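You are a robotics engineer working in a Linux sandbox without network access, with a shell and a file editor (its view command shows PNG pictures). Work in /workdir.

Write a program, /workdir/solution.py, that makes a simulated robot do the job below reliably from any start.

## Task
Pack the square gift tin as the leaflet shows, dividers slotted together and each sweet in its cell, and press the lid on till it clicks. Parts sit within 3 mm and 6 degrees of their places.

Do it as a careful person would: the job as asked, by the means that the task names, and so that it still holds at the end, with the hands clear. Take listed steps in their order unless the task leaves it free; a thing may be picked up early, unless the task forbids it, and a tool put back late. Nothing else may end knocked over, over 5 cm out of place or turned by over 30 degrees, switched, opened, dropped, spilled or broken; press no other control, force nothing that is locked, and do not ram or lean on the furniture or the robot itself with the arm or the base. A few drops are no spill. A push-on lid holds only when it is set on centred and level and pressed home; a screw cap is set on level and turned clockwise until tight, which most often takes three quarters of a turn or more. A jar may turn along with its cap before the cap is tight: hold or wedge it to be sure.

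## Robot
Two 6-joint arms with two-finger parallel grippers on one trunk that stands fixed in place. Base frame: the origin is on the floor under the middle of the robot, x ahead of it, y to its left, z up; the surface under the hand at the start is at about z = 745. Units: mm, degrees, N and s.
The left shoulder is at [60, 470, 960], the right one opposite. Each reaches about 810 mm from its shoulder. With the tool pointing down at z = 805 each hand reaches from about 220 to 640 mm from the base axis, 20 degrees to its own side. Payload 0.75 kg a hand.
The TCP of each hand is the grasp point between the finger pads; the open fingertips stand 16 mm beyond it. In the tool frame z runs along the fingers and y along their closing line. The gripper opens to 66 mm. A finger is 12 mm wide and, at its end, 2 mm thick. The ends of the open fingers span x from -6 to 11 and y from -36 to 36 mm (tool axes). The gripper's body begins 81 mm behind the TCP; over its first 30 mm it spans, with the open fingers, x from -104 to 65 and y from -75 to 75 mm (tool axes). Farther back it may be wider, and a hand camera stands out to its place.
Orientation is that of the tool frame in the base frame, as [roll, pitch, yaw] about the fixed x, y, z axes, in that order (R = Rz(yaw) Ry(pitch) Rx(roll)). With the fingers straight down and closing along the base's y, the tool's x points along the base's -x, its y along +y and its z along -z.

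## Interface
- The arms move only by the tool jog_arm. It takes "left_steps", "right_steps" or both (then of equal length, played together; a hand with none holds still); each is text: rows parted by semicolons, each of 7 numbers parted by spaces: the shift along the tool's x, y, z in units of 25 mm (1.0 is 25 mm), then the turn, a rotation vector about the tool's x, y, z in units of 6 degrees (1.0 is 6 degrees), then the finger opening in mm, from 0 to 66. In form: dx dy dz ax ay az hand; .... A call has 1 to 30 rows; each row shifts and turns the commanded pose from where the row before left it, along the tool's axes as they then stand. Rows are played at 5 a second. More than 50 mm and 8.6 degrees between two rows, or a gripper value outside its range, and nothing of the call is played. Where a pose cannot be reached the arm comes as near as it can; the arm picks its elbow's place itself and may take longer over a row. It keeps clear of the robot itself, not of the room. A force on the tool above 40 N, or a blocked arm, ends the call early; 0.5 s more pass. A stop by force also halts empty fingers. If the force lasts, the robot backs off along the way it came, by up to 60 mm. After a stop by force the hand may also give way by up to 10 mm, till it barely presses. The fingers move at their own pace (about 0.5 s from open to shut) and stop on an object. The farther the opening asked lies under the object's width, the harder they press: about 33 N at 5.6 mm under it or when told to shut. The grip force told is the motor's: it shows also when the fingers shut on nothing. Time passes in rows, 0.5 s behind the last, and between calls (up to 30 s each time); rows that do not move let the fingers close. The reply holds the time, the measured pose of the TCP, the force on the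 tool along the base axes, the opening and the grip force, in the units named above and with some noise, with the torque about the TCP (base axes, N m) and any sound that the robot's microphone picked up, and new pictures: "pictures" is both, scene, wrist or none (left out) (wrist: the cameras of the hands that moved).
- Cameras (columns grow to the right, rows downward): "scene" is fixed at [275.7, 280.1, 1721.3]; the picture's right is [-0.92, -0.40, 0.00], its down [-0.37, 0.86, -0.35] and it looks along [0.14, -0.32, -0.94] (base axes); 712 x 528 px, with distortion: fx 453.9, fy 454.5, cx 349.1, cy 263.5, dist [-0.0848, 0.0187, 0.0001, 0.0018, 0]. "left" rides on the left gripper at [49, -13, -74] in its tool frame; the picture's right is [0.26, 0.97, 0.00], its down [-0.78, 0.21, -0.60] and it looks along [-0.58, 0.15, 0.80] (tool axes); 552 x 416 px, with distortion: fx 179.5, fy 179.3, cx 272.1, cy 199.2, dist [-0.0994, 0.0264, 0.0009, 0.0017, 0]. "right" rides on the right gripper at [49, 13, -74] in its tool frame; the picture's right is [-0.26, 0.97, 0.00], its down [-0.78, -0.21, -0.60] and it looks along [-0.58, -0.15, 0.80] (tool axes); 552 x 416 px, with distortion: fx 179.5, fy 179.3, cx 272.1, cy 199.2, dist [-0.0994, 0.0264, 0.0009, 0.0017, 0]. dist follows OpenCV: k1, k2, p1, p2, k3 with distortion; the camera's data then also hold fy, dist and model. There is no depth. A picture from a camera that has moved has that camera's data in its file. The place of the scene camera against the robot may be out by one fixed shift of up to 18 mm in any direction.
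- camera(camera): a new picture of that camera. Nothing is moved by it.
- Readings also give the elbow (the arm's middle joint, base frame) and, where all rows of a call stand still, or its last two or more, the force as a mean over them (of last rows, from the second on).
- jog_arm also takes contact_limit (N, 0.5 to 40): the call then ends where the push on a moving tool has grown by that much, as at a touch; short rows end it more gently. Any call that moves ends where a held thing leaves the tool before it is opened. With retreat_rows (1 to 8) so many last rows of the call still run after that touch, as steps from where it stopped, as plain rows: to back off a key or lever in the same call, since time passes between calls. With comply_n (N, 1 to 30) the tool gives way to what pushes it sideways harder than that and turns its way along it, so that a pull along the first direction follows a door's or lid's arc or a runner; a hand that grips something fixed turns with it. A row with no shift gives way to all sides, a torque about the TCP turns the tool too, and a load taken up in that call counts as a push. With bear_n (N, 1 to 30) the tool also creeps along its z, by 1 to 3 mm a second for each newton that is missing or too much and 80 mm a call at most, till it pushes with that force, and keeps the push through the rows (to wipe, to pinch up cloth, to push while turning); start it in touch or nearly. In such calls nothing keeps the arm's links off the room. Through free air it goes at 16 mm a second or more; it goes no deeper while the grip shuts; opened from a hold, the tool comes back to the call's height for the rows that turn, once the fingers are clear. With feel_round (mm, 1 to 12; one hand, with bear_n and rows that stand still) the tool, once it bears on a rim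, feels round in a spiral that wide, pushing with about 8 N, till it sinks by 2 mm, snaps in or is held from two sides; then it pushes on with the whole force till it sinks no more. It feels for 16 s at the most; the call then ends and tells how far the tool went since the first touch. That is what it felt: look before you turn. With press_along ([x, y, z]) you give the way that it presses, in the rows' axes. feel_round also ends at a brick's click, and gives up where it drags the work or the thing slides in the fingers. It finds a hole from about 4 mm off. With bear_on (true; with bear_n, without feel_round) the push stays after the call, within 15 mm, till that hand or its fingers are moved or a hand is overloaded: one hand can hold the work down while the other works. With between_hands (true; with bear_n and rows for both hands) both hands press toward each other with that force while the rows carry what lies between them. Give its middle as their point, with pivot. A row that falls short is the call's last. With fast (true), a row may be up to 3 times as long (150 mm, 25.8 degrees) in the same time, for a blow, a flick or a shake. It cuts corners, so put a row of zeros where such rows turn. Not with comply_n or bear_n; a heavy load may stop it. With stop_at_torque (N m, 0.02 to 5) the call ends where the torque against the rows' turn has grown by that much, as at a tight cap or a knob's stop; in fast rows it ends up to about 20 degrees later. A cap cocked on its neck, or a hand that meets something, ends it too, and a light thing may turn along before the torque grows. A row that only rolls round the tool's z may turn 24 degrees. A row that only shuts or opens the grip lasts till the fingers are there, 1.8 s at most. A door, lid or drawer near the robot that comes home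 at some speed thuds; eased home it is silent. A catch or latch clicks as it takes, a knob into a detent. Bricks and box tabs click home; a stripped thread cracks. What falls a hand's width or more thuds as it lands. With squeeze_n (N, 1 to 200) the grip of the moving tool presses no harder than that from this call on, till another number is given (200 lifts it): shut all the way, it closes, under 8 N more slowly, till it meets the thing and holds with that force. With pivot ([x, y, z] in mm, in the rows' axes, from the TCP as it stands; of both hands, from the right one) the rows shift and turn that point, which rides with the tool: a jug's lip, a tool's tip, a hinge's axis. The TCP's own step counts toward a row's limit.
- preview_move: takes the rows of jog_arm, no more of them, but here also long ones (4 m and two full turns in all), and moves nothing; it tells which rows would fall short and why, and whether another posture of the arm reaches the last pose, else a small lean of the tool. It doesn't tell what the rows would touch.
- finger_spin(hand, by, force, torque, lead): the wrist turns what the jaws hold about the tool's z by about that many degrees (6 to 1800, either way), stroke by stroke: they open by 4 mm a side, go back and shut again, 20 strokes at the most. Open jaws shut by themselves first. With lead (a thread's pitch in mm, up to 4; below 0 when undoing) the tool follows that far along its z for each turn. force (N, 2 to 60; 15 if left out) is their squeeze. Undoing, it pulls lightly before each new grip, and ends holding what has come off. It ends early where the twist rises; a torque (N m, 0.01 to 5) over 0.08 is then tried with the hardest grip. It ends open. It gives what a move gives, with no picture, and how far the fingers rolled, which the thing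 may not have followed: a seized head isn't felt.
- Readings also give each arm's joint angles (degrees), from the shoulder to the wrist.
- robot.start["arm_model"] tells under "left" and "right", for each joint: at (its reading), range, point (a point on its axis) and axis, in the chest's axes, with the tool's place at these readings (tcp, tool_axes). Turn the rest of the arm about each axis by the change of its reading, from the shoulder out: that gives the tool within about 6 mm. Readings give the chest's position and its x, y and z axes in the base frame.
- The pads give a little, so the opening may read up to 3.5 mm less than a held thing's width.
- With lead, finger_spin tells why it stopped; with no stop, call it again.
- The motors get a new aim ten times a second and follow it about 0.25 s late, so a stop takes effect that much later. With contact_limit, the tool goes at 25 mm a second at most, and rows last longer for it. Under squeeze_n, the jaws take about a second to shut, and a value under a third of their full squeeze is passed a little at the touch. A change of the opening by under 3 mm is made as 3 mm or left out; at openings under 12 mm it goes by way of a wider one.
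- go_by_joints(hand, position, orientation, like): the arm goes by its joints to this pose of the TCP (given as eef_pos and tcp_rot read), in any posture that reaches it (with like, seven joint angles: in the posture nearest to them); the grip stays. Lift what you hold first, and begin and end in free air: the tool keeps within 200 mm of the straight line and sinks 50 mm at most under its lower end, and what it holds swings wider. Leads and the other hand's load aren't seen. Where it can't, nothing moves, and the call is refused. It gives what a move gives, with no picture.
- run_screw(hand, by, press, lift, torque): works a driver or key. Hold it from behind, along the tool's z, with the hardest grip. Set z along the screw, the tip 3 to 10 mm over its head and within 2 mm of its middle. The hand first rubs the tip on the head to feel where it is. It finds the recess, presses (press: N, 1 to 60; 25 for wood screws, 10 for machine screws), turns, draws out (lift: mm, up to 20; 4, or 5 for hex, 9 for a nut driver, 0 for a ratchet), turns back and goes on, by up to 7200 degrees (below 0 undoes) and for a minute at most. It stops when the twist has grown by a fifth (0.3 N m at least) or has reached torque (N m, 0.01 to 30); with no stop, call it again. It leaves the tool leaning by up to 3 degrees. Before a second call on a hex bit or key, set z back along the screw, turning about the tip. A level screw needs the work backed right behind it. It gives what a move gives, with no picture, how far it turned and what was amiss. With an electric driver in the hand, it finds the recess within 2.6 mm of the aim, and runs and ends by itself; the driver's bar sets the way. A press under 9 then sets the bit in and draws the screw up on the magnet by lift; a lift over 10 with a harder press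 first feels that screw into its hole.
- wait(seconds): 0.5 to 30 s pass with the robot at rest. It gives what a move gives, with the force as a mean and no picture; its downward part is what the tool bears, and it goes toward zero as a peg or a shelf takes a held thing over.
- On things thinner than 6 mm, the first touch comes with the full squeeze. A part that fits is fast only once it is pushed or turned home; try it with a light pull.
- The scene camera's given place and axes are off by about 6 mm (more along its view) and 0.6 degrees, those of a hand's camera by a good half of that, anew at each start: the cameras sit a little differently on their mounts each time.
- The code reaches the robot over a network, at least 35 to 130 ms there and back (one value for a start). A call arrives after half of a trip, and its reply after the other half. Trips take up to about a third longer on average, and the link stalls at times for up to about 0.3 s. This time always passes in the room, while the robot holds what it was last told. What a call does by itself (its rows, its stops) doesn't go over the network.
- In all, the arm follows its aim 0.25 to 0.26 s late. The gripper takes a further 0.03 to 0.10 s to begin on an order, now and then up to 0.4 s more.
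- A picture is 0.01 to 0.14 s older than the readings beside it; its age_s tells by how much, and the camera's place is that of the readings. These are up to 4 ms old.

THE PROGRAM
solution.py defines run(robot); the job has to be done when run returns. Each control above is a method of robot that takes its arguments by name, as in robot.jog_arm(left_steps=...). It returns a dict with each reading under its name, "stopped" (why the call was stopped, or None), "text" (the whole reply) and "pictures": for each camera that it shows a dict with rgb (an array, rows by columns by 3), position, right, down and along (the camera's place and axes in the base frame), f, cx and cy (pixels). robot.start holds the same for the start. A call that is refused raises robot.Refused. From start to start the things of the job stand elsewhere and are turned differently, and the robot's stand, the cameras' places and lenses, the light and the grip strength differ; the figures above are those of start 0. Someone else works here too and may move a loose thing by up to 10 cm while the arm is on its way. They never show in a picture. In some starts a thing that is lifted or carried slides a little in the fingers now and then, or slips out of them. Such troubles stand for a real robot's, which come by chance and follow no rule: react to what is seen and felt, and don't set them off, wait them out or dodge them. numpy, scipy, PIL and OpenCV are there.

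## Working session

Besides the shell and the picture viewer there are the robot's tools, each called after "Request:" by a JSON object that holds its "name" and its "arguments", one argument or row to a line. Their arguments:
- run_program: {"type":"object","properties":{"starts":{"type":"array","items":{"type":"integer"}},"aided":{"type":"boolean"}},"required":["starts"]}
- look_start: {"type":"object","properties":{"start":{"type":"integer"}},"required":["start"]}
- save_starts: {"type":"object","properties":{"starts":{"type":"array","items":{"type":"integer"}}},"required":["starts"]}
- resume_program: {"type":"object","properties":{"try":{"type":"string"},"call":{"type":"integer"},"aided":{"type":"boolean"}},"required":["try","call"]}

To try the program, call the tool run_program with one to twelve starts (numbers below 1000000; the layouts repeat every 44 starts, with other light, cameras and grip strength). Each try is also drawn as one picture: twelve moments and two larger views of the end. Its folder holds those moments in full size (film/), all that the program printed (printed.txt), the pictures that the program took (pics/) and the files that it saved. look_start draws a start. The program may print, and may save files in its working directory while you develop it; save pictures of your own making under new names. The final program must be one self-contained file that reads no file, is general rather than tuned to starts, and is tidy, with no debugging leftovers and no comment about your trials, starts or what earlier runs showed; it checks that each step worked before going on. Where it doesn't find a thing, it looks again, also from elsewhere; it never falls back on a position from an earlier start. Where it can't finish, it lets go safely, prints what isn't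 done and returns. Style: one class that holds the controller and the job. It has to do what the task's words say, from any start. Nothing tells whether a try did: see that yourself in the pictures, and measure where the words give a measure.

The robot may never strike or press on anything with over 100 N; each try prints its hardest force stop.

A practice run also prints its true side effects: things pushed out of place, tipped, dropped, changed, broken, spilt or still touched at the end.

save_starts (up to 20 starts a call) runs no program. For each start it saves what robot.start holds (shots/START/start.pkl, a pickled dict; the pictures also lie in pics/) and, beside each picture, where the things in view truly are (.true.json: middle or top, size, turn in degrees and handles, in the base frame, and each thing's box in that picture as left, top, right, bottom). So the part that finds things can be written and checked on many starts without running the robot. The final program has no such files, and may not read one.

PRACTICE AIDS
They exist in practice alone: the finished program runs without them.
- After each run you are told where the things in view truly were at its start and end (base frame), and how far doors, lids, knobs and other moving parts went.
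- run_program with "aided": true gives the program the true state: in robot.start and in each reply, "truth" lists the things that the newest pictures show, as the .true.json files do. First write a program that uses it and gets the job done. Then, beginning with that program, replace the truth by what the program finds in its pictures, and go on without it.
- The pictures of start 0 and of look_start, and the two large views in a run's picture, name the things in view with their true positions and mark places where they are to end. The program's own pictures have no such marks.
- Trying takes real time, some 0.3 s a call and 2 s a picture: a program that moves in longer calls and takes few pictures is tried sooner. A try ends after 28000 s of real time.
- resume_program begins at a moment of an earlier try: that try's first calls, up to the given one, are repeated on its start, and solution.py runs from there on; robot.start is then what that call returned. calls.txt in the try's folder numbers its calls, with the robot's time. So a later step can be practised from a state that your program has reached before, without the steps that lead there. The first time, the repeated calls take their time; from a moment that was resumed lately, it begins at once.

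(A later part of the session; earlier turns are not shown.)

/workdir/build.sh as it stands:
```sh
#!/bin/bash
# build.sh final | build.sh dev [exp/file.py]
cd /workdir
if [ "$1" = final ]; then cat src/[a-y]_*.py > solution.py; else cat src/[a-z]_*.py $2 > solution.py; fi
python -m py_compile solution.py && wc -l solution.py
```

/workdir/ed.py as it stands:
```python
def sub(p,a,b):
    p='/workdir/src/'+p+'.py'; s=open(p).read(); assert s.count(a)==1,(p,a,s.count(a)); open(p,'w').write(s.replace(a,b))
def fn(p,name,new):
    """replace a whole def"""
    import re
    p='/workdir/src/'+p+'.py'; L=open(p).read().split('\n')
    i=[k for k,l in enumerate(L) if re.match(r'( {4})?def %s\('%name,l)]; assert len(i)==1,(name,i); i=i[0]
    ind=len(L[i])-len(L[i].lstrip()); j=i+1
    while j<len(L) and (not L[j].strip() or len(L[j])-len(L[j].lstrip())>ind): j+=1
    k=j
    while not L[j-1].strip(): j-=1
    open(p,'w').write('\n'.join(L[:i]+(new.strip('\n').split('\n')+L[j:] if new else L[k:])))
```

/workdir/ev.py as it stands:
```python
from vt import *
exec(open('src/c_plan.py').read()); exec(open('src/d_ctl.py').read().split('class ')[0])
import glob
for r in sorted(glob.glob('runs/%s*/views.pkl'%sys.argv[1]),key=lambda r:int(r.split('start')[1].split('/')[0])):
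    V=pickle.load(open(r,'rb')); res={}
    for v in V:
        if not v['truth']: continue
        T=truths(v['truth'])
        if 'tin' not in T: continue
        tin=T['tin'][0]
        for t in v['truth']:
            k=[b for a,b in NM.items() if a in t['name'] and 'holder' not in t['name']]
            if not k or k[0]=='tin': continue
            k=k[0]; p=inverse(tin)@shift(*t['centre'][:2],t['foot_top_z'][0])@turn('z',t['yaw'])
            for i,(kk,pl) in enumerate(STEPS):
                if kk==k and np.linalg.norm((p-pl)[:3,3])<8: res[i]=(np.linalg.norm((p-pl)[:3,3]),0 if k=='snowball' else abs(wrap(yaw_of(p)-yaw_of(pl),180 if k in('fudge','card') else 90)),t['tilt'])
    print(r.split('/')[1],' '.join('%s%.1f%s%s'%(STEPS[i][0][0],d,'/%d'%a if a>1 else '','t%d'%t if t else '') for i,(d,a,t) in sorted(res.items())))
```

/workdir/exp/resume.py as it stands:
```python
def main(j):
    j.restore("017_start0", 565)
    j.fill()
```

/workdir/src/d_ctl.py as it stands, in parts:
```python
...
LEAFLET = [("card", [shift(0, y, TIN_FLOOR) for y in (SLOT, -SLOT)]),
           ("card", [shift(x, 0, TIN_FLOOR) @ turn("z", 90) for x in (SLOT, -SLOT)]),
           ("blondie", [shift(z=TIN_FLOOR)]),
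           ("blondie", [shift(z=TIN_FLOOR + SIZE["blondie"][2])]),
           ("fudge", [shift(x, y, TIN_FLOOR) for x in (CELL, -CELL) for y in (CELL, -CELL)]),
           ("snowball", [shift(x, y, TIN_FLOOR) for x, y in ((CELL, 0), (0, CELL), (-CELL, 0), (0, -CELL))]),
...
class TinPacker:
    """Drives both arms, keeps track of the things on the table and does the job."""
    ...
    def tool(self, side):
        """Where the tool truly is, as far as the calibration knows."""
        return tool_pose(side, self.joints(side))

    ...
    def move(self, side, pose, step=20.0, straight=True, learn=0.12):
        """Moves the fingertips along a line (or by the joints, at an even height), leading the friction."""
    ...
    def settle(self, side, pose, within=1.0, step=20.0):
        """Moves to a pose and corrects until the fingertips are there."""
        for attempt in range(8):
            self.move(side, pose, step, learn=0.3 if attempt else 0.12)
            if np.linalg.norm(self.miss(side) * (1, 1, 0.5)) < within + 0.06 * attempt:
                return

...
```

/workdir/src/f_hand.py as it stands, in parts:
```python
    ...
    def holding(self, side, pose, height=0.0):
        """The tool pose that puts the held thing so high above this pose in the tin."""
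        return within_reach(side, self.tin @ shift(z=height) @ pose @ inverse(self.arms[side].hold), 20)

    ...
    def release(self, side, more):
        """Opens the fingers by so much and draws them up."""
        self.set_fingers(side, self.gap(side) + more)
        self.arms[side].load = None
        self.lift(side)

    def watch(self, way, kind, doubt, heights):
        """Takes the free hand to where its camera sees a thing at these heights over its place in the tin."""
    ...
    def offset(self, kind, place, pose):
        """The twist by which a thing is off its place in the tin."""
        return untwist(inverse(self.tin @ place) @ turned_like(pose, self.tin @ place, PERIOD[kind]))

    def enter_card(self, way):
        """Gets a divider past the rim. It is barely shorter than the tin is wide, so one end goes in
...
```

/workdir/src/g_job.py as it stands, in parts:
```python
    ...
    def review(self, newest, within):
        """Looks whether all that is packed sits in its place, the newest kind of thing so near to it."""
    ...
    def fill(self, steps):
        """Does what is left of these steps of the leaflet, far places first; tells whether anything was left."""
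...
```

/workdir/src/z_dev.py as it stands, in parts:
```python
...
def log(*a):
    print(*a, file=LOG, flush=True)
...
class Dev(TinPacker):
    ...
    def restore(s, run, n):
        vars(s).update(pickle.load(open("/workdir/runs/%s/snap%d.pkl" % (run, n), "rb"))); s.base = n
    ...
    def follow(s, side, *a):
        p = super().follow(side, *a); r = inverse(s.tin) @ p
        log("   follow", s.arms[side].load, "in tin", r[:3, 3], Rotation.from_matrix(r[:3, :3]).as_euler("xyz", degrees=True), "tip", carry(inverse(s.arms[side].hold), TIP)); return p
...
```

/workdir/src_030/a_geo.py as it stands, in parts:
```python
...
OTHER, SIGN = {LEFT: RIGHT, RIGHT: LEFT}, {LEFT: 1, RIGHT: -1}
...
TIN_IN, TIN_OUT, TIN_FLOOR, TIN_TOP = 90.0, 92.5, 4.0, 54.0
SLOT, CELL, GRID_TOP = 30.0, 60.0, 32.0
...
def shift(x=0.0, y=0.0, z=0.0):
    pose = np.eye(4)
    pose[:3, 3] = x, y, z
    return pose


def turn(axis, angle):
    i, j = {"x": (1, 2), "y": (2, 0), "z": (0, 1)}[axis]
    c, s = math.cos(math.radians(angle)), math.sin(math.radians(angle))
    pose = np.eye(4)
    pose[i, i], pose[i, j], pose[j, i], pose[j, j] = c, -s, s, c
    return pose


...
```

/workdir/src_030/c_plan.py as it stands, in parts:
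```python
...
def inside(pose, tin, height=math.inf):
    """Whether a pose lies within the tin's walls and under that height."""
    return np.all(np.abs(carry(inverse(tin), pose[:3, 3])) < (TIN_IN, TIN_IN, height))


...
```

```bash
cd /workdir; cp -r src src_031; python ev.py 031; python rv2.py 031 | tail -1; grep -B75 "has not gone home" runs/031_start155/log.txt | grep -E "OFFSET|move|TROUBLE|PICK|SNAP|fit card" | sed 's/trim \[[^]]*\]//; s/  */ /g' | cut -c1-130
```

```text
031_start144 c0.5 c1.1 c0.5/1t180 c0.5/1t180 b1.0 b2.2 f1.0 f0.9 f2.0 f1.3/1 s1.0 s1.0 s1.5 s0.0 l1.8
031_start145 c0.0 c1.0 c1.0t180 c1.0t180 b1.0 b1.0 f1.0 f1.0 f1.0 f1.0 s0.0 s0.0 s1.4 s1.4 l1.5
031_start146 c0.5 c0.5 c1.1t180 c0.5t176 b1.0 b1.0 f0.9 f1.0 f1.9/1 f0.9 s1.4 s0.0 s0.0 s1.0 l1.8
031_start147 c0.5 c1.5 c1.1t176 c1.1t180 b1.0 b2.2 f1.1 f2.0 f0.1 f1.0 s1.0 s0.0 s1.0 s2.3 l1.5
031_start148 c1.4 c1.0 c1.0t179 c1.4t178 b0.0 b0.0 f1.0 f0.0 f1.0 f2.0 s1.0 s1.4 s1.0 s1.4 l1.8
031_start149 c0.0 c1.4 c1.0t175 c1.4t176 b1.0 b1.0 f0.0 f1.4 f1.0 f0.0 s1.0 s1.4 s1.0 s0.0 l2.1
031_start150 c1.1 c0.6 c1.1t180 c1.1t180 b1.0 b1.0 f1.2/1 f1.6 f1.2 f1.0 s1.1 s1.4 s0.9 s0.9 l1.5
031_start151 c1.8 c0.5 c1.1t179 c1.1t178 b2.0 b1.4 f1.1 f1.1 f1.0 f1.1 s0.0 s1.4 s2.0 s2.0 l2.1
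031_start152 c0.5 c0.5 c0.5t180 c0.5t180 b1.0 b0.0 f0.1 f0.1 f1.5/2 f1.1 s1.0 s1.0 s0.0 s0.0 l1.5
031_start153 c1.1 c0.4 c0.6t180 c0.4t180 b1.0 b0.0 f2.1 f1.2 f1.1 f1.2 s0.2 s0.2 s2.3 s0.2 l1.5
031_start154 c0.5 c0.5 c0.5t176 c1.1t179 b0.0 b1.0 f0.1 f0.9 f0.1 f1.5 s0.0 s1.0 s1.0 s0.0 l1.8
031_start155 c1.0 c1.0 c0.1/2t180 c0.1t179 b1.0 b1.0 f1.5 f1.1 f1.5/2 f1.1 s1.1 s1.0 s0.1 s1.5 l1.8
[1.06 1.12 1.12 1.13 1.14 1.27 1.52 1.63 1.72 1.78 1.8  2.12]
 #268 move l [333.5 -29.3 816.1] miss [ 1.4 2.1 -0.2] F [-1.3, 4.2, -0.5] gap 1.5
 fit card [87, 88] at [334.4 -26.7 799.6] 1.0 d [-0.6 0.1 0.8 0. 0.9 0.1] n 87 0.88
 #272 move l [330.7 -29.5 804.1] miss [ 1. 1.7 -1. ] F [0.6, -1.5, 0.1] gap 1.5
 fit card [89, 90] at [330.5 -27.4 788.3] 0.4 d [-0. -0.1 1.3 0. -0.4 -0. ] n 92 0.94
 OFFSET card [-30. 0. 4.] [-0.06 1.89 38.78 0.29 -1.39 0.97]
 #275 move l [332. -29.6 798.4] miss [-0.6 -0.6 -0.9] F [3.3, -6.0, -0.7] gap 1.5
 #276 move l [332. -29.6 798.4] miss [-0.9 1.2 -2.2] F [-0.5, 3.6, -1.0] gap 1.5
 #277 move l [332. -29.6 798.4] miss [-0.7 2.2 -1.7] F [-1.3, 2.4, -1.7] gap 1.5
 #278 move l [332. -29.6 798.4] miss [-0.8 1.2 -1.2] F [1.2, -1.5, -1.7] gap 1.5
 #279 move l [332. -29.6 798.4] miss [ 0.4 -0.5 1.3] F [2.4, -4.2, -0.7] gap 1.5
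 fit card [91, 92] at [330.7 -29.9 784.7] -0.5 d [-0.2 -0. -0.1 0. 0. -0.1] n 91 0.90
 OFFSET card [-30. 0. 4.] [ 1.04 -0.54 35.17 -0.14 -0. 0.19]
 #282 move l [332.4 -29.7 781.5] miss [-0.6 -0.2 0.3] F [-3.7, 5.0, -0.6] gap 1.5
 fit card [93, 94] at [329.2 -29.6 766.6] -0.9 d [ 0.2 -0.1 -0.2 0. 0.4 -0.1] n 93 0.77
 OFFSET card [-30. 0. 4.] [-0.68 0.02 17.11 0.38 0.52 -0.08]
 #285 move l [331.6 -29.8 760.7] miss [ 3.6 -7.4 15.7] F [0.8, -1.9, 12.4] gap 1.5
 fit card [95, 96] at [333.7 -37.3 761. ] -1.0 d [-0. 0.1 -0.2 0. -0.6 0. ] n 98 0.83
 OFFSET card [-30. 0. 4.] [ 0.91 -2.32 11.49 -1.43 -1.51 -0.96]
 #288 move l [335.6 -35.2 754.9] miss [ 3.8 -10. 20. ] F [-0.1, -1.9, 13.3] gap 1.5
 fit card [97, 98] at [337.3 -45.6 759.8] -0.5 d [ 0.5 -0.2 0.4 0. -2.4 -0.3] n 78 0.68
 OFFSET card [-30. 0. 4.] [ 0.02 -2.49 10.24 -1.67 -3.59 -1.83]
 #291 move l [340.2 -43.1 748.5] miss [ 3.3 -9.6 25.9] F [1.6, -2.8, 15.9] gap 1.5
 fit card [99, 100] at [341.2 -53.4 760. ] 0.6 d [ 0.4 -0.1 0.6 0. -3.5 -0.2] n 72 0.67
 OFFSET card [-30. 0. 4.] [-0.43 -2.77 10.48 -2.44 -4.88 -2.08]
 #294 move l [344.4 -50.4 741.6] miss [ 4.3 -12.4 32. ] F [-2.1, 3.2, 19.7] gap 1.5
 fit card [101, 102] at [346.7 -64.2 759.8] 2.1 d [ 0.4 -0. 0.3 0. -3.2 -0.2] n 72 0.67
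 OFFSET card [-30. 0. 4.] [-0.32 -3.45 10.37 -4.69 -5.42 -2.17]
 #297 move l [349.7 -60.4 741.1] miss [ 3. -8.9 21.8] F [-0.7, 1.0, 12.0] gap 1.6
 fit card [103, 104] at [350.4 -71.2 749.3] 4.2 d [-0.2 0.1 0. 0. 1.9 0.4] n 66 0.65
 OFFSET card [-30. 0. 4.] [-0.84 -1.88 -0.47 -7.5 -1.2 -0.71]
 #300 move l [352.9 -69.1 741.4] miss [ 3.7 -6.7 21.1] F [2.2, -1.2, 12.6] gap 1.6
 fit card [105, 106] at [355.8 -77.8 749.7] 4.6 d [ 0.1 0.2 0.9 0. 2.6 -0.1] n 65 0.64
 OFFSET card [-30. 0. 4.] [ 0.92 -3.24 0.14 -9.13 -1.06 -0.78]
 #303 move l [356.7 -74.6 740.4] miss [ 4.9 -7.7 21.9] F [-0.5, 1.7, 14.1] gap 1.6
TROUBLE the divider has not gone home
```

```bash
cd /workdir && cat > sq.py <<'EOF'
import re,glob,sys,numpy as np,collections
C=collections.Counter()
for f in sorted(sum((glob.glob('runs/%s*/log.txt'%a) for a in sys.argv[2:]),[])):
    seq=None; n=0
    for l in open(f):
        b=[x.replace(',',' ').split() for x in re.findall(r'\[([^]]*)\]',l)]
        if 'fit card' in l: nv=len(b[0])
        if 'SNAP' in l:
            if seq:
                low=[s for s in seq if s=='T' or s[2]<23]; C[n>2,len(low)]+=1
                if len(low)>=int(sys.argv[1]): print(f[5:-8],n,' '.join('T' if s=='T' else '(%.1f %.1f z%.0f r%.0f p%.0f w%.1f)'%tuple(s) for s in low))
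            seq=[] if 'card' in l else None; n+=1
        if seq is not None and 'OFFSET card' in l and nv<3: seq.append(tuple(map(float,b[1])))
        if seq is not None and 'TROUBLE' in l: seq.append('T')
print(sorted(C.items()))
EOF
python sq.py 4 026 028 029 030 031 | cut -c1-330
```

```text
028_start104 4 (1.2 -1.1 z20 r-0 p-0 w0.1) (0.2 0.1 z-2 r-0 p1 w-0.3) (0.7 -0.7 z-2 r-1 p0 w-0.3) (0.8 -0.9 z-2 r-1 p0 w-0.1) (0.9 -1.4 z-2 r-2 p0 w0.1)
028_start95 4 (-0.5 0.5 z17 r0 p-0 w0.0) (0.1 0.1 z-3 r-0 p-0 w-0.2) (0.1 0.2 z-3 r-0 p0 w-0.2) (0.3 0.0 z-4 r-1 p-0 w-0.2) (0.7 -0.1 z-4 r-1 p-0 w-0.4) (0.8 -0.1 z-3 r-1 p-0 w-0.2) (0.5 -0.0 z-4 r-1 p0 w-0.2) T
029_start112 3 (0.5 -1.6 z16 r-0 p-0 w-0.2) (1.5 -0.8 z13 r1 p-1 w-0.6) (-0.5 -0.0 z10 r1 p-4 w-0.7) (0.1 1.0 z-1 r1 p0 w-0.3)
031_start155 4 (-0.7 0.0 z17 r0 p1 w-0.1) (0.9 -2.3 z11 r-1 p-2 w-1.0) (0.0 -2.5 z10 r-2 p-4 w-1.8) (-0.4 -2.8 z10 r-2 p-5 w-2.1) (-0.3 -3.5 z10 r-5 p-5 w-2.2) (-0.8 -1.9 z-0 r-8 p-1 w-0.7) (0.9 -3.2 z0 r-9 p-1 w-0.8) T
[((False, 2), 120), ((True, 1), 4), ((True, 2), 117), ((True, 3), 1), ((True, 4), 1), ((True, 5), 1), ((True, 8), 2)]
```

```bash
cd /workdir && cat > /tmp/e4.py <<'EOF'
from ed import *
fn('f_hand','slot_card','''
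    def slot_card(self, way):
        """Lowers a divider into the guides, or into the slots of those that it crosses; anew if it catches."""
        side, watcher, target = way.side, OTHER[way.side], way.stop @ way.put

        def off():
            error = self.offset("card", target, self.follow(side, (0.3, 0.3, 2, 0.1, 3, 0.3), watcher))
            self.arms[side].hold = self.arms[side].hold @ shift(-error[0])      # the walls centre it
            return error

        self.watch(way, "card", (4, 0.05, 2, 0.05, 4, 0.05), (50, 0))
        if not inside(self.tool(side) @ self.arms[side].hold, self.tin, GRID_TOP):
            self.enter_card(way)
        push, pushing = 4, False
        for _ in range(12):
            error = off()
            if error[2] < 2.2 and np.all(np.abs(error[1:]) < (2.5, 6, 5, 3, 1.5)):
                self.move(side, shift(z=-2) @ self.tool(side), learn=0)
                self.release(side, 12)
                return
            if TIN_FLOOR + error[2] + TIN_IN * abs(math.radians(error[4])) > TIN_TOP - 3:
                raise RuntimeError("the divider hangs on the rim")
            pushing = error[2] < (6 if pushing else 23)
            if pushing:
                self.move(side, self.holding(side, target, -push if error[2] > 1 else -2), 3, learn=0)
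                push = min(push + 4, 20)
            else:
                self.settle(side, self.holding(side, target, 34), 0.9, 4)
                off()
                self.move(side, self.holding(side, target, 17), 3, learn=0)
        raise RuntimeError("the divider has not gone home")
''')
EOF
PYTHONPATH=.:$PYTHONPATH python /tmp/e4.py; cat rs.sh; grep SNAP runs/031_start155/log.txt | head -5; grep SNAP runs/029_start112/log.txt | head -5
```

```text
#!/bin/bash
# rs.sh RUN N [code]
cd /workdir; printf 'def main(j):\n    j.restore("%s", %s)\n    %s\n' $1 $2 "${3:-j.fill()}" > exp/resume.py; ./build.sh dev exp/resume.py
SNAP 116 ('card', array([  0., -30.,   4.])) t 330
SNAP 170 ('card', array([ 0., 30.,  4.])) t 412
SNAP 212 ('card', array([30.,  0.,  4.])) t 476
SNAP 250 ('card', array([-30.,   0.,   4.])) t 534
SNAP 306 ('card', array([-30.,   0.,   4.])) t 620
SNAP 112 ('card', array([ 0., 30.,  4.])) t 313
SNAP 163 ('card', array([  0., -30.,   4.])) t 390
SNAP 201 ('card', array([30.,  0.,  4.])) t 450
SNAP 248 ('card', array([-30.,   0.,   4.])) t 514
SNAP 285 ('blondie', array([0., 0., 4.])) t 569
```

```bash
cd /workdir && ./rs.sh 031_start155 250 'j.fill(LEAFLET[:2]); j.review("card", 2.0)'
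```

```text
1772 solution.py
```

Request:
{"name": "resume_program", "arguments": {
  "try": "031_start155",
  "call": 250,
  "aided": true
}}

```text
start 155: the program ran to its end; ended at 629 s after 62 calls; force stops 0; side effects: none; picture: runs/032_start155/film.png
truly, at the start (base frame, mm): square gift tin middle [472.0, -8.0, 772.0], turned -101.0 degrees; card divider middle [312.0, 241.0, 767.0], turned -98.0 degrees; card divider middle [351.0, 235.0, 767.0], turned -98.0 degrees; card divider middle [391.0, 230.0, 767.0], turned -98.0 degrees; card divider middle [431.0, 225.0, 767.0], turned -98.0 degrees; pecan fudge square middle [411.0, -180.0, 762.0], turned -107.0 degrees; pecan fudge square middle [457.0, -282.0, 762.0], turned -100.0 degrees; pecan fudge square middle [537.0, -203.0, 762.0], turned -93.0 degrees; pecan fudge square middle [515.0, -321.0, 762.0], turned -107.0 degrees; snowball cookie middle [400.0, -239.0, 765.0], turned -100.0 degrees; snowball cookie middle [469.0, -219.0, 765.0], turned -93.0 degrees; snowball cookie middle [526.0, -262.0, 765.0], turned -107.0 degrees; snowball cookie middle [583.0, -305.0, 765.0], turned -100.0 degrees; blondie square middle [389.0, -298.0, 758.0], turned -93.0 degrees; blondie square middle [595.0, -242.0, 758.0], turned -107.0 degrees; square tin lid middle [570.0, 216.0, 767.0], turned -88.0 degrees
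truly, at the end (base frame, mm): square gift tin middle [330.0, -2.0, 772.0], turned -91.0 degrees; card divider middle [360.0, -3.0, 763.0], turned -91.0 degrees; card divider middle [300.0, -2.0, 763.0], turned -91.0 degrees; card divider middle [330.0, 28.0, 763.0], turned -1.0 degrees; card divider middle [330.0, -33.0, 763.0], turned -1.0 degrees; pecan fudge square middle [411.0, -180.0, 762.0], turned -107.0 degrees; pecan fudge square middle [457.0, -282.0, 762.0], turned -100.0 degrees; pecan fudge square middle [537.0, -203.0, 762.0], turned -93.0 degrees; pecan fudge square middle [515.0, -321.0, 762.0], turned -107.0 degrees; snowball cookie middle [400.0, -239.0, 765.0], turned -100.0 degrees; snowball cookie middle [469.0, -219.0, 765.0], turned -93.0 degrees; snowball cookie middle [526.0, -262.0, 765.0], turned -107.0 degrees; snowball cookie middle [583.0, -305.0, 765.0], turned -100.0 degrees; blondie square middle [389.0, -298.0, 758.0], turned -93.0 degrees; blondie square middle [595.0, -242.0, 758.0], turned -107.0 degrees; square tin lid middle [570.0, 216.0, 767.0], turned -88.0 degrees
calls 62 sim 629 real 94
```

```bash
cd /workdir && grep -E "OFFSET|move l|TROUBLE|PICK|SNAP" runs/032_start155/log.txt | sed 's/trim \[[^]]*\]//; s/  */ /g' | cut -c1-130 | tail -32 | head -22
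```

```text
 #6 move l [431.1 225.7 845. ] miss [-1.2 1. -0.3] F [-1.0, 0.2, -0.8] gap 47.5
 #7 move l [431.1 225.7 835.4] miss [ 0.1 -0. 1.1] F [-0.6, 0.7, -0.4] gap 47.5
 #10 move l [430. 225.9 787.4] miss [-1.1 -0.1 0.5] F [-0.1, -0.3, 0.7] gap 18.5
 #11 move l [430. 225.9 766.4] miss [-1. 1.2 0.1] F [-1.3, 0.1, -0.8] gap 18.5
 #12 move l [430. 225.9 766.4] miss [-0.5 0.6 -0.3] F [2.0, -1.0, -0.6] gap 18.5
 #15 move l [430.1 226. 828.7] miss [-1.2 2.3 1.7] F [-0.1, 0.9, -1.3] gap 1.5
 #16 move l [343.3 -29.2 829.3] miss [-0.3 1.5 1.5] F [0.5, -3.4, 0.1] gap 1.5
 #19 move l [342.1 -29.4 817.7] miss [-0.8 0.8 -1.6] F [3.2, -7.2, -0.3] gap 1.5
 #20 move l [332.5 -29.5 815.7] miss [1.1 1.9 0.2] F [1.9, -2.1, 0.2] gap 1.5
 #24 move l [329.5 -29.5 803.8] miss [0.7 1.8 0.6] F [0.0, 0.3, -0.6] gap 1.5
 OFFSET card [-30. 0. 4.] [-0.01 2.16 40.41 0.37 -1.45 0.96]
 #27 move l [330.6 -29.7 798.1] miss [-1.1 0.3 -0.5] F [2.3, -5.9, -0.6] gap 1.5
 #28 move l [330.6 -29.7 798.1] miss [-1. 1.1 -0.5] F [2.1, -4.8, -0.3] gap 1.5
 #29 move l [330.6 -29.7 798.1] miss [-1. 1.5 -0.4] F [1.0, -1.3, -0.1] gap 1.5
 #30 move l [330.6 -29.7 798.1] miss [-0.2 0.3 0.2] F [2.5, -4.8, -0.9] gap 1.5
 OFFSET card [-30. 0. 4.] [ 0.58 0.16 34.22 -0.01 -0.06 0.14]
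 #33 move l [330.4 -29.6 781. ] miss [-0.2 0.2 -0.2] F [0.5, 0.0, -0.3] gap 1.5
 OFFSET card [-30. 0. 4.] [ 0.35 0.49 16.35 0.23 0.44 0.17]
 #36 move l [330. -29.9 760.5] miss [ 0.7 -1. 3.3] F [0.6, 0.9, 1.0] gap 1.5
 OFFSET card [-30. 0. 4.] [ 0.5 -0.53 -1.22 -0.15 0.57 -0.05]
 #39 move l [330.7 -30.9 761.8] miss [ 0.7 -1.2 3.8] F [-3.8, 8.2, 1.1] gap 1.5
 #41 move l [331.7 -34.1 815. ] miss [-0.2 -1.1 0.7] F [0.8, -0.9, -0.3] gap 13.5
```

```bash
cd /workdir && cat > exp/jam.py <<'EOF'
def main(j):
    j.restore("031_start155", 250)
    hold = j.holding; n = [0]
    def holding(side, pose, height=0.0):
        if n[0] < 2 and (height in (17, 34) or height < 0):
            pose = pose @ (shift(y=3.5) if n[0] == 0 else shift(y=-1.5) @ turn("z", 3)); n[0] += height < 0
        return hold(side, pose, height)
    j.holding = holding
    j.fill(LEAFLET[:2]); j.review("card", 2.0)
EOF
./build.sh dev exp/jam.py
```

```text
1778 solution.py
```

Request:
{"name": "resume_program", "arguments": {
  "try": "031_start155",
  "call": 250,
  "aided": true
}}

```text
start 155: the program ran to its end; ended at 534 s after 2 calls; force stops 0; side effects: none; picture: runs/033_start155/film.png
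truly, at the start (base frame, mm): square gift tin middle [472.0, -8.0, 772.0], turned -101.0 degrees; card divider middle [312.0, 241.0, 767.0], turned -98.0 degrees; card divider middle [351.0, 235.0, 767.0], turned -98.0 degrees; card divider middle [391.0, 230.0, 767.0], turned -98.0 degrees; card divider middle [431.0, 225.0, 767.0], turned -98.0 degrees; pecan fudge square middle [411.0, -180.0, 762.0], turned -107.0 degrees; pecan fudge square middle [457.0, -282.0, 762.0], turned -100.0 degrees; pecan fudge square middle [537.0, -203.0, 762.0], turned -93.0 degrees; pecan fudge square middle [515.0, -321.0, 762.0], turned -107.0 degrees; snowball cookie middle [400.0, -239.0, 765.0], turned -100.0 degrees; snowball cookie middle [469.0, -219.0, 765.0], turned -93.0 degrees; snowball cookie middle [526.0, -262.0, 765.0], turned -107.0 degrees; snowball cookie middle [583.0, -305.0, 765.0], turned -100.0 degrees; blondie square middle [389.0, -298.0, 758.0], turned -93.0 degrees; blondie square middle [595.0, -242.0, 758.0], turned -107.0 degrees; square tin lid middle [570.0, 216.0, 767.0], turned -88.0 degrees
truly, at the end (base frame, mm): square gift tin middle [336.0, 0.0, 772.0], turned -89.0 degrees; card divider middle [366.0, -1.0, 763.0], turned -89.0 degrees; card divider middle [306.0, -1.0, 763.0], turned -89.0 degrees; card divider middle [336.0, 29.0, 763.0], turned 0.0 degrees; card divider middle [430.0, 225.0, 767.0], turned -97.0 degrees; pecan fudge square middle [411.0, -180.0, 762.0], turned -107.0 degrees; pecan fudge square middle [457.0, -282.0, 762.0], turned -100.0 degrees; pecan fudge square middle [537.0, -203.0, 762.0], turned -93.0 degrees; pecan fudge square middle [515.0, -321.0, 762.0], turned -107.0 degrees; snowball cookie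 middle [400.0, -239.0, 765.0], turned -100.0 degrees; snowball cookie middle [469.0, -219.0, 765.0], turned -93.0 degrees; snowball cookie middle [526.0, -262.0, 765.0], turned -107.0 degrees; snowball cookie middle [583.0, -305.0, 765.0], turned -100.0 degrees; blondie square middle [595.0, -242.0, 758.0], turned -107.0 degrees; square tin lid middle [570.0, 216.0, 767.0], turned -88.0 degrees; divider holder middle [370.0, 233.0, 753.0], turned -97.0 degrees
Traceback (most recent call last):
  File "solution.py", line 1764, in run
    try: main(job)
         ~~~~^^^^^
  File "solution.py", line 1778, in main
    j.fill(LEAFLET[:2]); j.review("card", 2.0)
    ~~~~~~^^^^^^^^^^^^^
  File "solution.py", line 1656, in fill
    self.persist(self.pack, kind, place)
    ~~~~~~~~~~~~^^^^^^^^^^^^^^^^^^^^^^^^
  File "solution.py", line 1505, in persist
    return step(*arguments)
  File "solution.py", line 1744, in pack
    s.snap((kind, place[:3, 3])); super().pack(kind, place)
    ~~~~~~^^^^^^^^^^^^^^^^^^^^^^
  File "solution.py", line 1740, in snap
    pickle.dump({k: v for k, v in vars(s).items() if k not in ("robot", "reply")}, open("snap%d.pkl" % n, "wb"))
    ~~~~~~~~~~~^^^^^^^^^^^^^^^^^^^^^^^^^^^^^^^^^^^^^^^^^^^^^^^^^^^^^^^^^^^^^^^^^^^^^^^^^^^^^^^^^^^^^^^^^^^^^^^^^
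AttributeError: Can't get local object 'main.<locals>.holding'
calls 2 sim 534 real 2
```

```bash
cd /workdir && grep -E "OFFSET|TROUBLE|PICK|SNAP" runs/033_start155/log.txt | sed 's/trim \[[^]]*\]//; s/  */ /g' | cut -c1-130
```

```text
SNAP 252 ('card', array([-30., 0., 4.])) t 534
```

```bash
cd /workdir && cat > exp/jam.py <<'EOF'
def main(j):
    j.restore("031_start155", 250)
    n = [0]
    def holding(s, side, pose, height=0.0):
        if n[0] < 2 and (height in (17, 34) or height < 0):
            pose = pose @ (shift(y=3.5) if n[0] == 0 else shift(y=-1.5) @ turn("z", 3)); n[0] += height < 0
        return TinPacker.holding(s, side, pose, height)
    Dev.holding = holding
    j.fill(LEAFLET[:2]); j.review("card", 2.0)
EOF
./build.sh dev exp/jam.py
```

```text
1778 solution.py
```

Request:
{"name": "resume_program", "arguments": {
  "try": "031_start155",
  "call": 250,
  "aided": true
}}

```text
start 155: the program ran to its end; ended at 654 s after 82 calls; force stops 0; side effects: none; picture: runs/034_start155/film.png
truly, at the start (base frame, mm): square gift tin middle [472.0, -8.0, 772.0], turned -101.0 degrees; card divider middle [312.0, 241.0, 767.0], turned -98.0 degrees; card divider middle [351.0, 235.0, 767.0], turned -98.0 degrees; card divider middle [391.0, 230.0, 767.0], turned -98.0 degrees; card divider middle [431.0, 225.0, 767.0], turned -98.0 degrees; pecan fudge square middle [411.0, -180.0, 762.0], turned -107.0 degrees; pecan fudge square middle [457.0, -282.0, 762.0], turned -100.0 degrees; pecan fudge square middle [537.0, -203.0, 762.0], turned -93.0 degrees; pecan fudge square middle [515.0, -321.0, 762.0], turned -107.0 degrees; snowball cookie middle [400.0, -239.0, 765.0], turned -100.0 degrees; snowball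 cookie middle [469.0, -219.0, 765.0], turned -93.0 degrees; snowball cookie middle [526.0, -262.0, 765.0], turned -107.0 degrees; snowball cookie middle [583.0, -305.0, 765.0], turned -100.0 degrees; blondie square middle [389.0, -298.0, 758.0], turned -93.0 degrees; blondie square middle [595.0, -242.0, 758.0], turned -107.0 degrees; square tin lid middle [570.0, 216.0, 767.0], turned -88.0 degrees
truly, at the end (base frame, mm): 
calls 82 sim 654 real 139
```

```bash
cd /workdir && grep -E "OFFSET|TROUBLE|PICK|SNAP" runs/034_start155/log.txt | sed 's/trim \[[^]]*\]//; s/  */ /g' | cut -c1-130
```

```text
SNAP 252 ('card', array([-30., 0., 4.])) t 534
 PICK left card [431. 226.] [-30. 0.] cost 2.4 lean 4 roll 0 0 yaw -98 turn 0 notch 0.09
 OFFSET card [-30. 0. 4.] [-0.01 0.7 37.38 0.08 -1.58 0.72]
 OFFSET card [-30. 0. 4.] [ 0.47 3.88 33. -0.07 0.04 -0.06]
 OFFSET card [-30. 0. 4.] [ 0.36 4.21 17.15 0.05 -0.15 0.14]
 OFFSET card [-30. 0. 4.] [ 0.67 2.61 12.51 -1.33 0.48 0.31]
 OFFSET card [-30. 0. 4.] [ 0.61 -1.47 33.05 0.06 -0.44 2.8 ]
 OFFSET card [-30. 0. 4.] [ 0.12 -0.8 15.18 0.13 0.88 3.4 ]
 OFFSET card [-30. 0. 4.] [-0.44 -2.86 9.62 -1.41 4.38 3.37]
 OFFSET card [-30. 0. 4.] [ 0.15 -0.14 35.1 -0.19 0.49 0.25]
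 OFFSET card [-30. 0. 4.] [ 1.43 -0.49 19.08 0.03 -0.06 0.27]
 OFFSET card [-30. 0. 4.] [ 0.18 -1.06 -0.57 -0.76 0.35 -0.18]
 OFFSET card [ 0. -30. 4.] [-0.41 -0.53 -0.58 -0.44 0.06 -0.06]
 OFFSET card [ 0. 30. 4.] [-0.03 -0.23 -0.09 -0.26 -0.03 0.07]
 OFFSET card [30. 0. 4.] [ 0.03 0.03 -0.64 -0.68 -0.17 -0.07]
 OFFSET card [-30. 0. 4.] [-0.55 1.66 -0.68 1.28 -0.21 0.04]
```

```bash
cd /workdir && ./build.sh dev
```

```text
1769 solution.py
```

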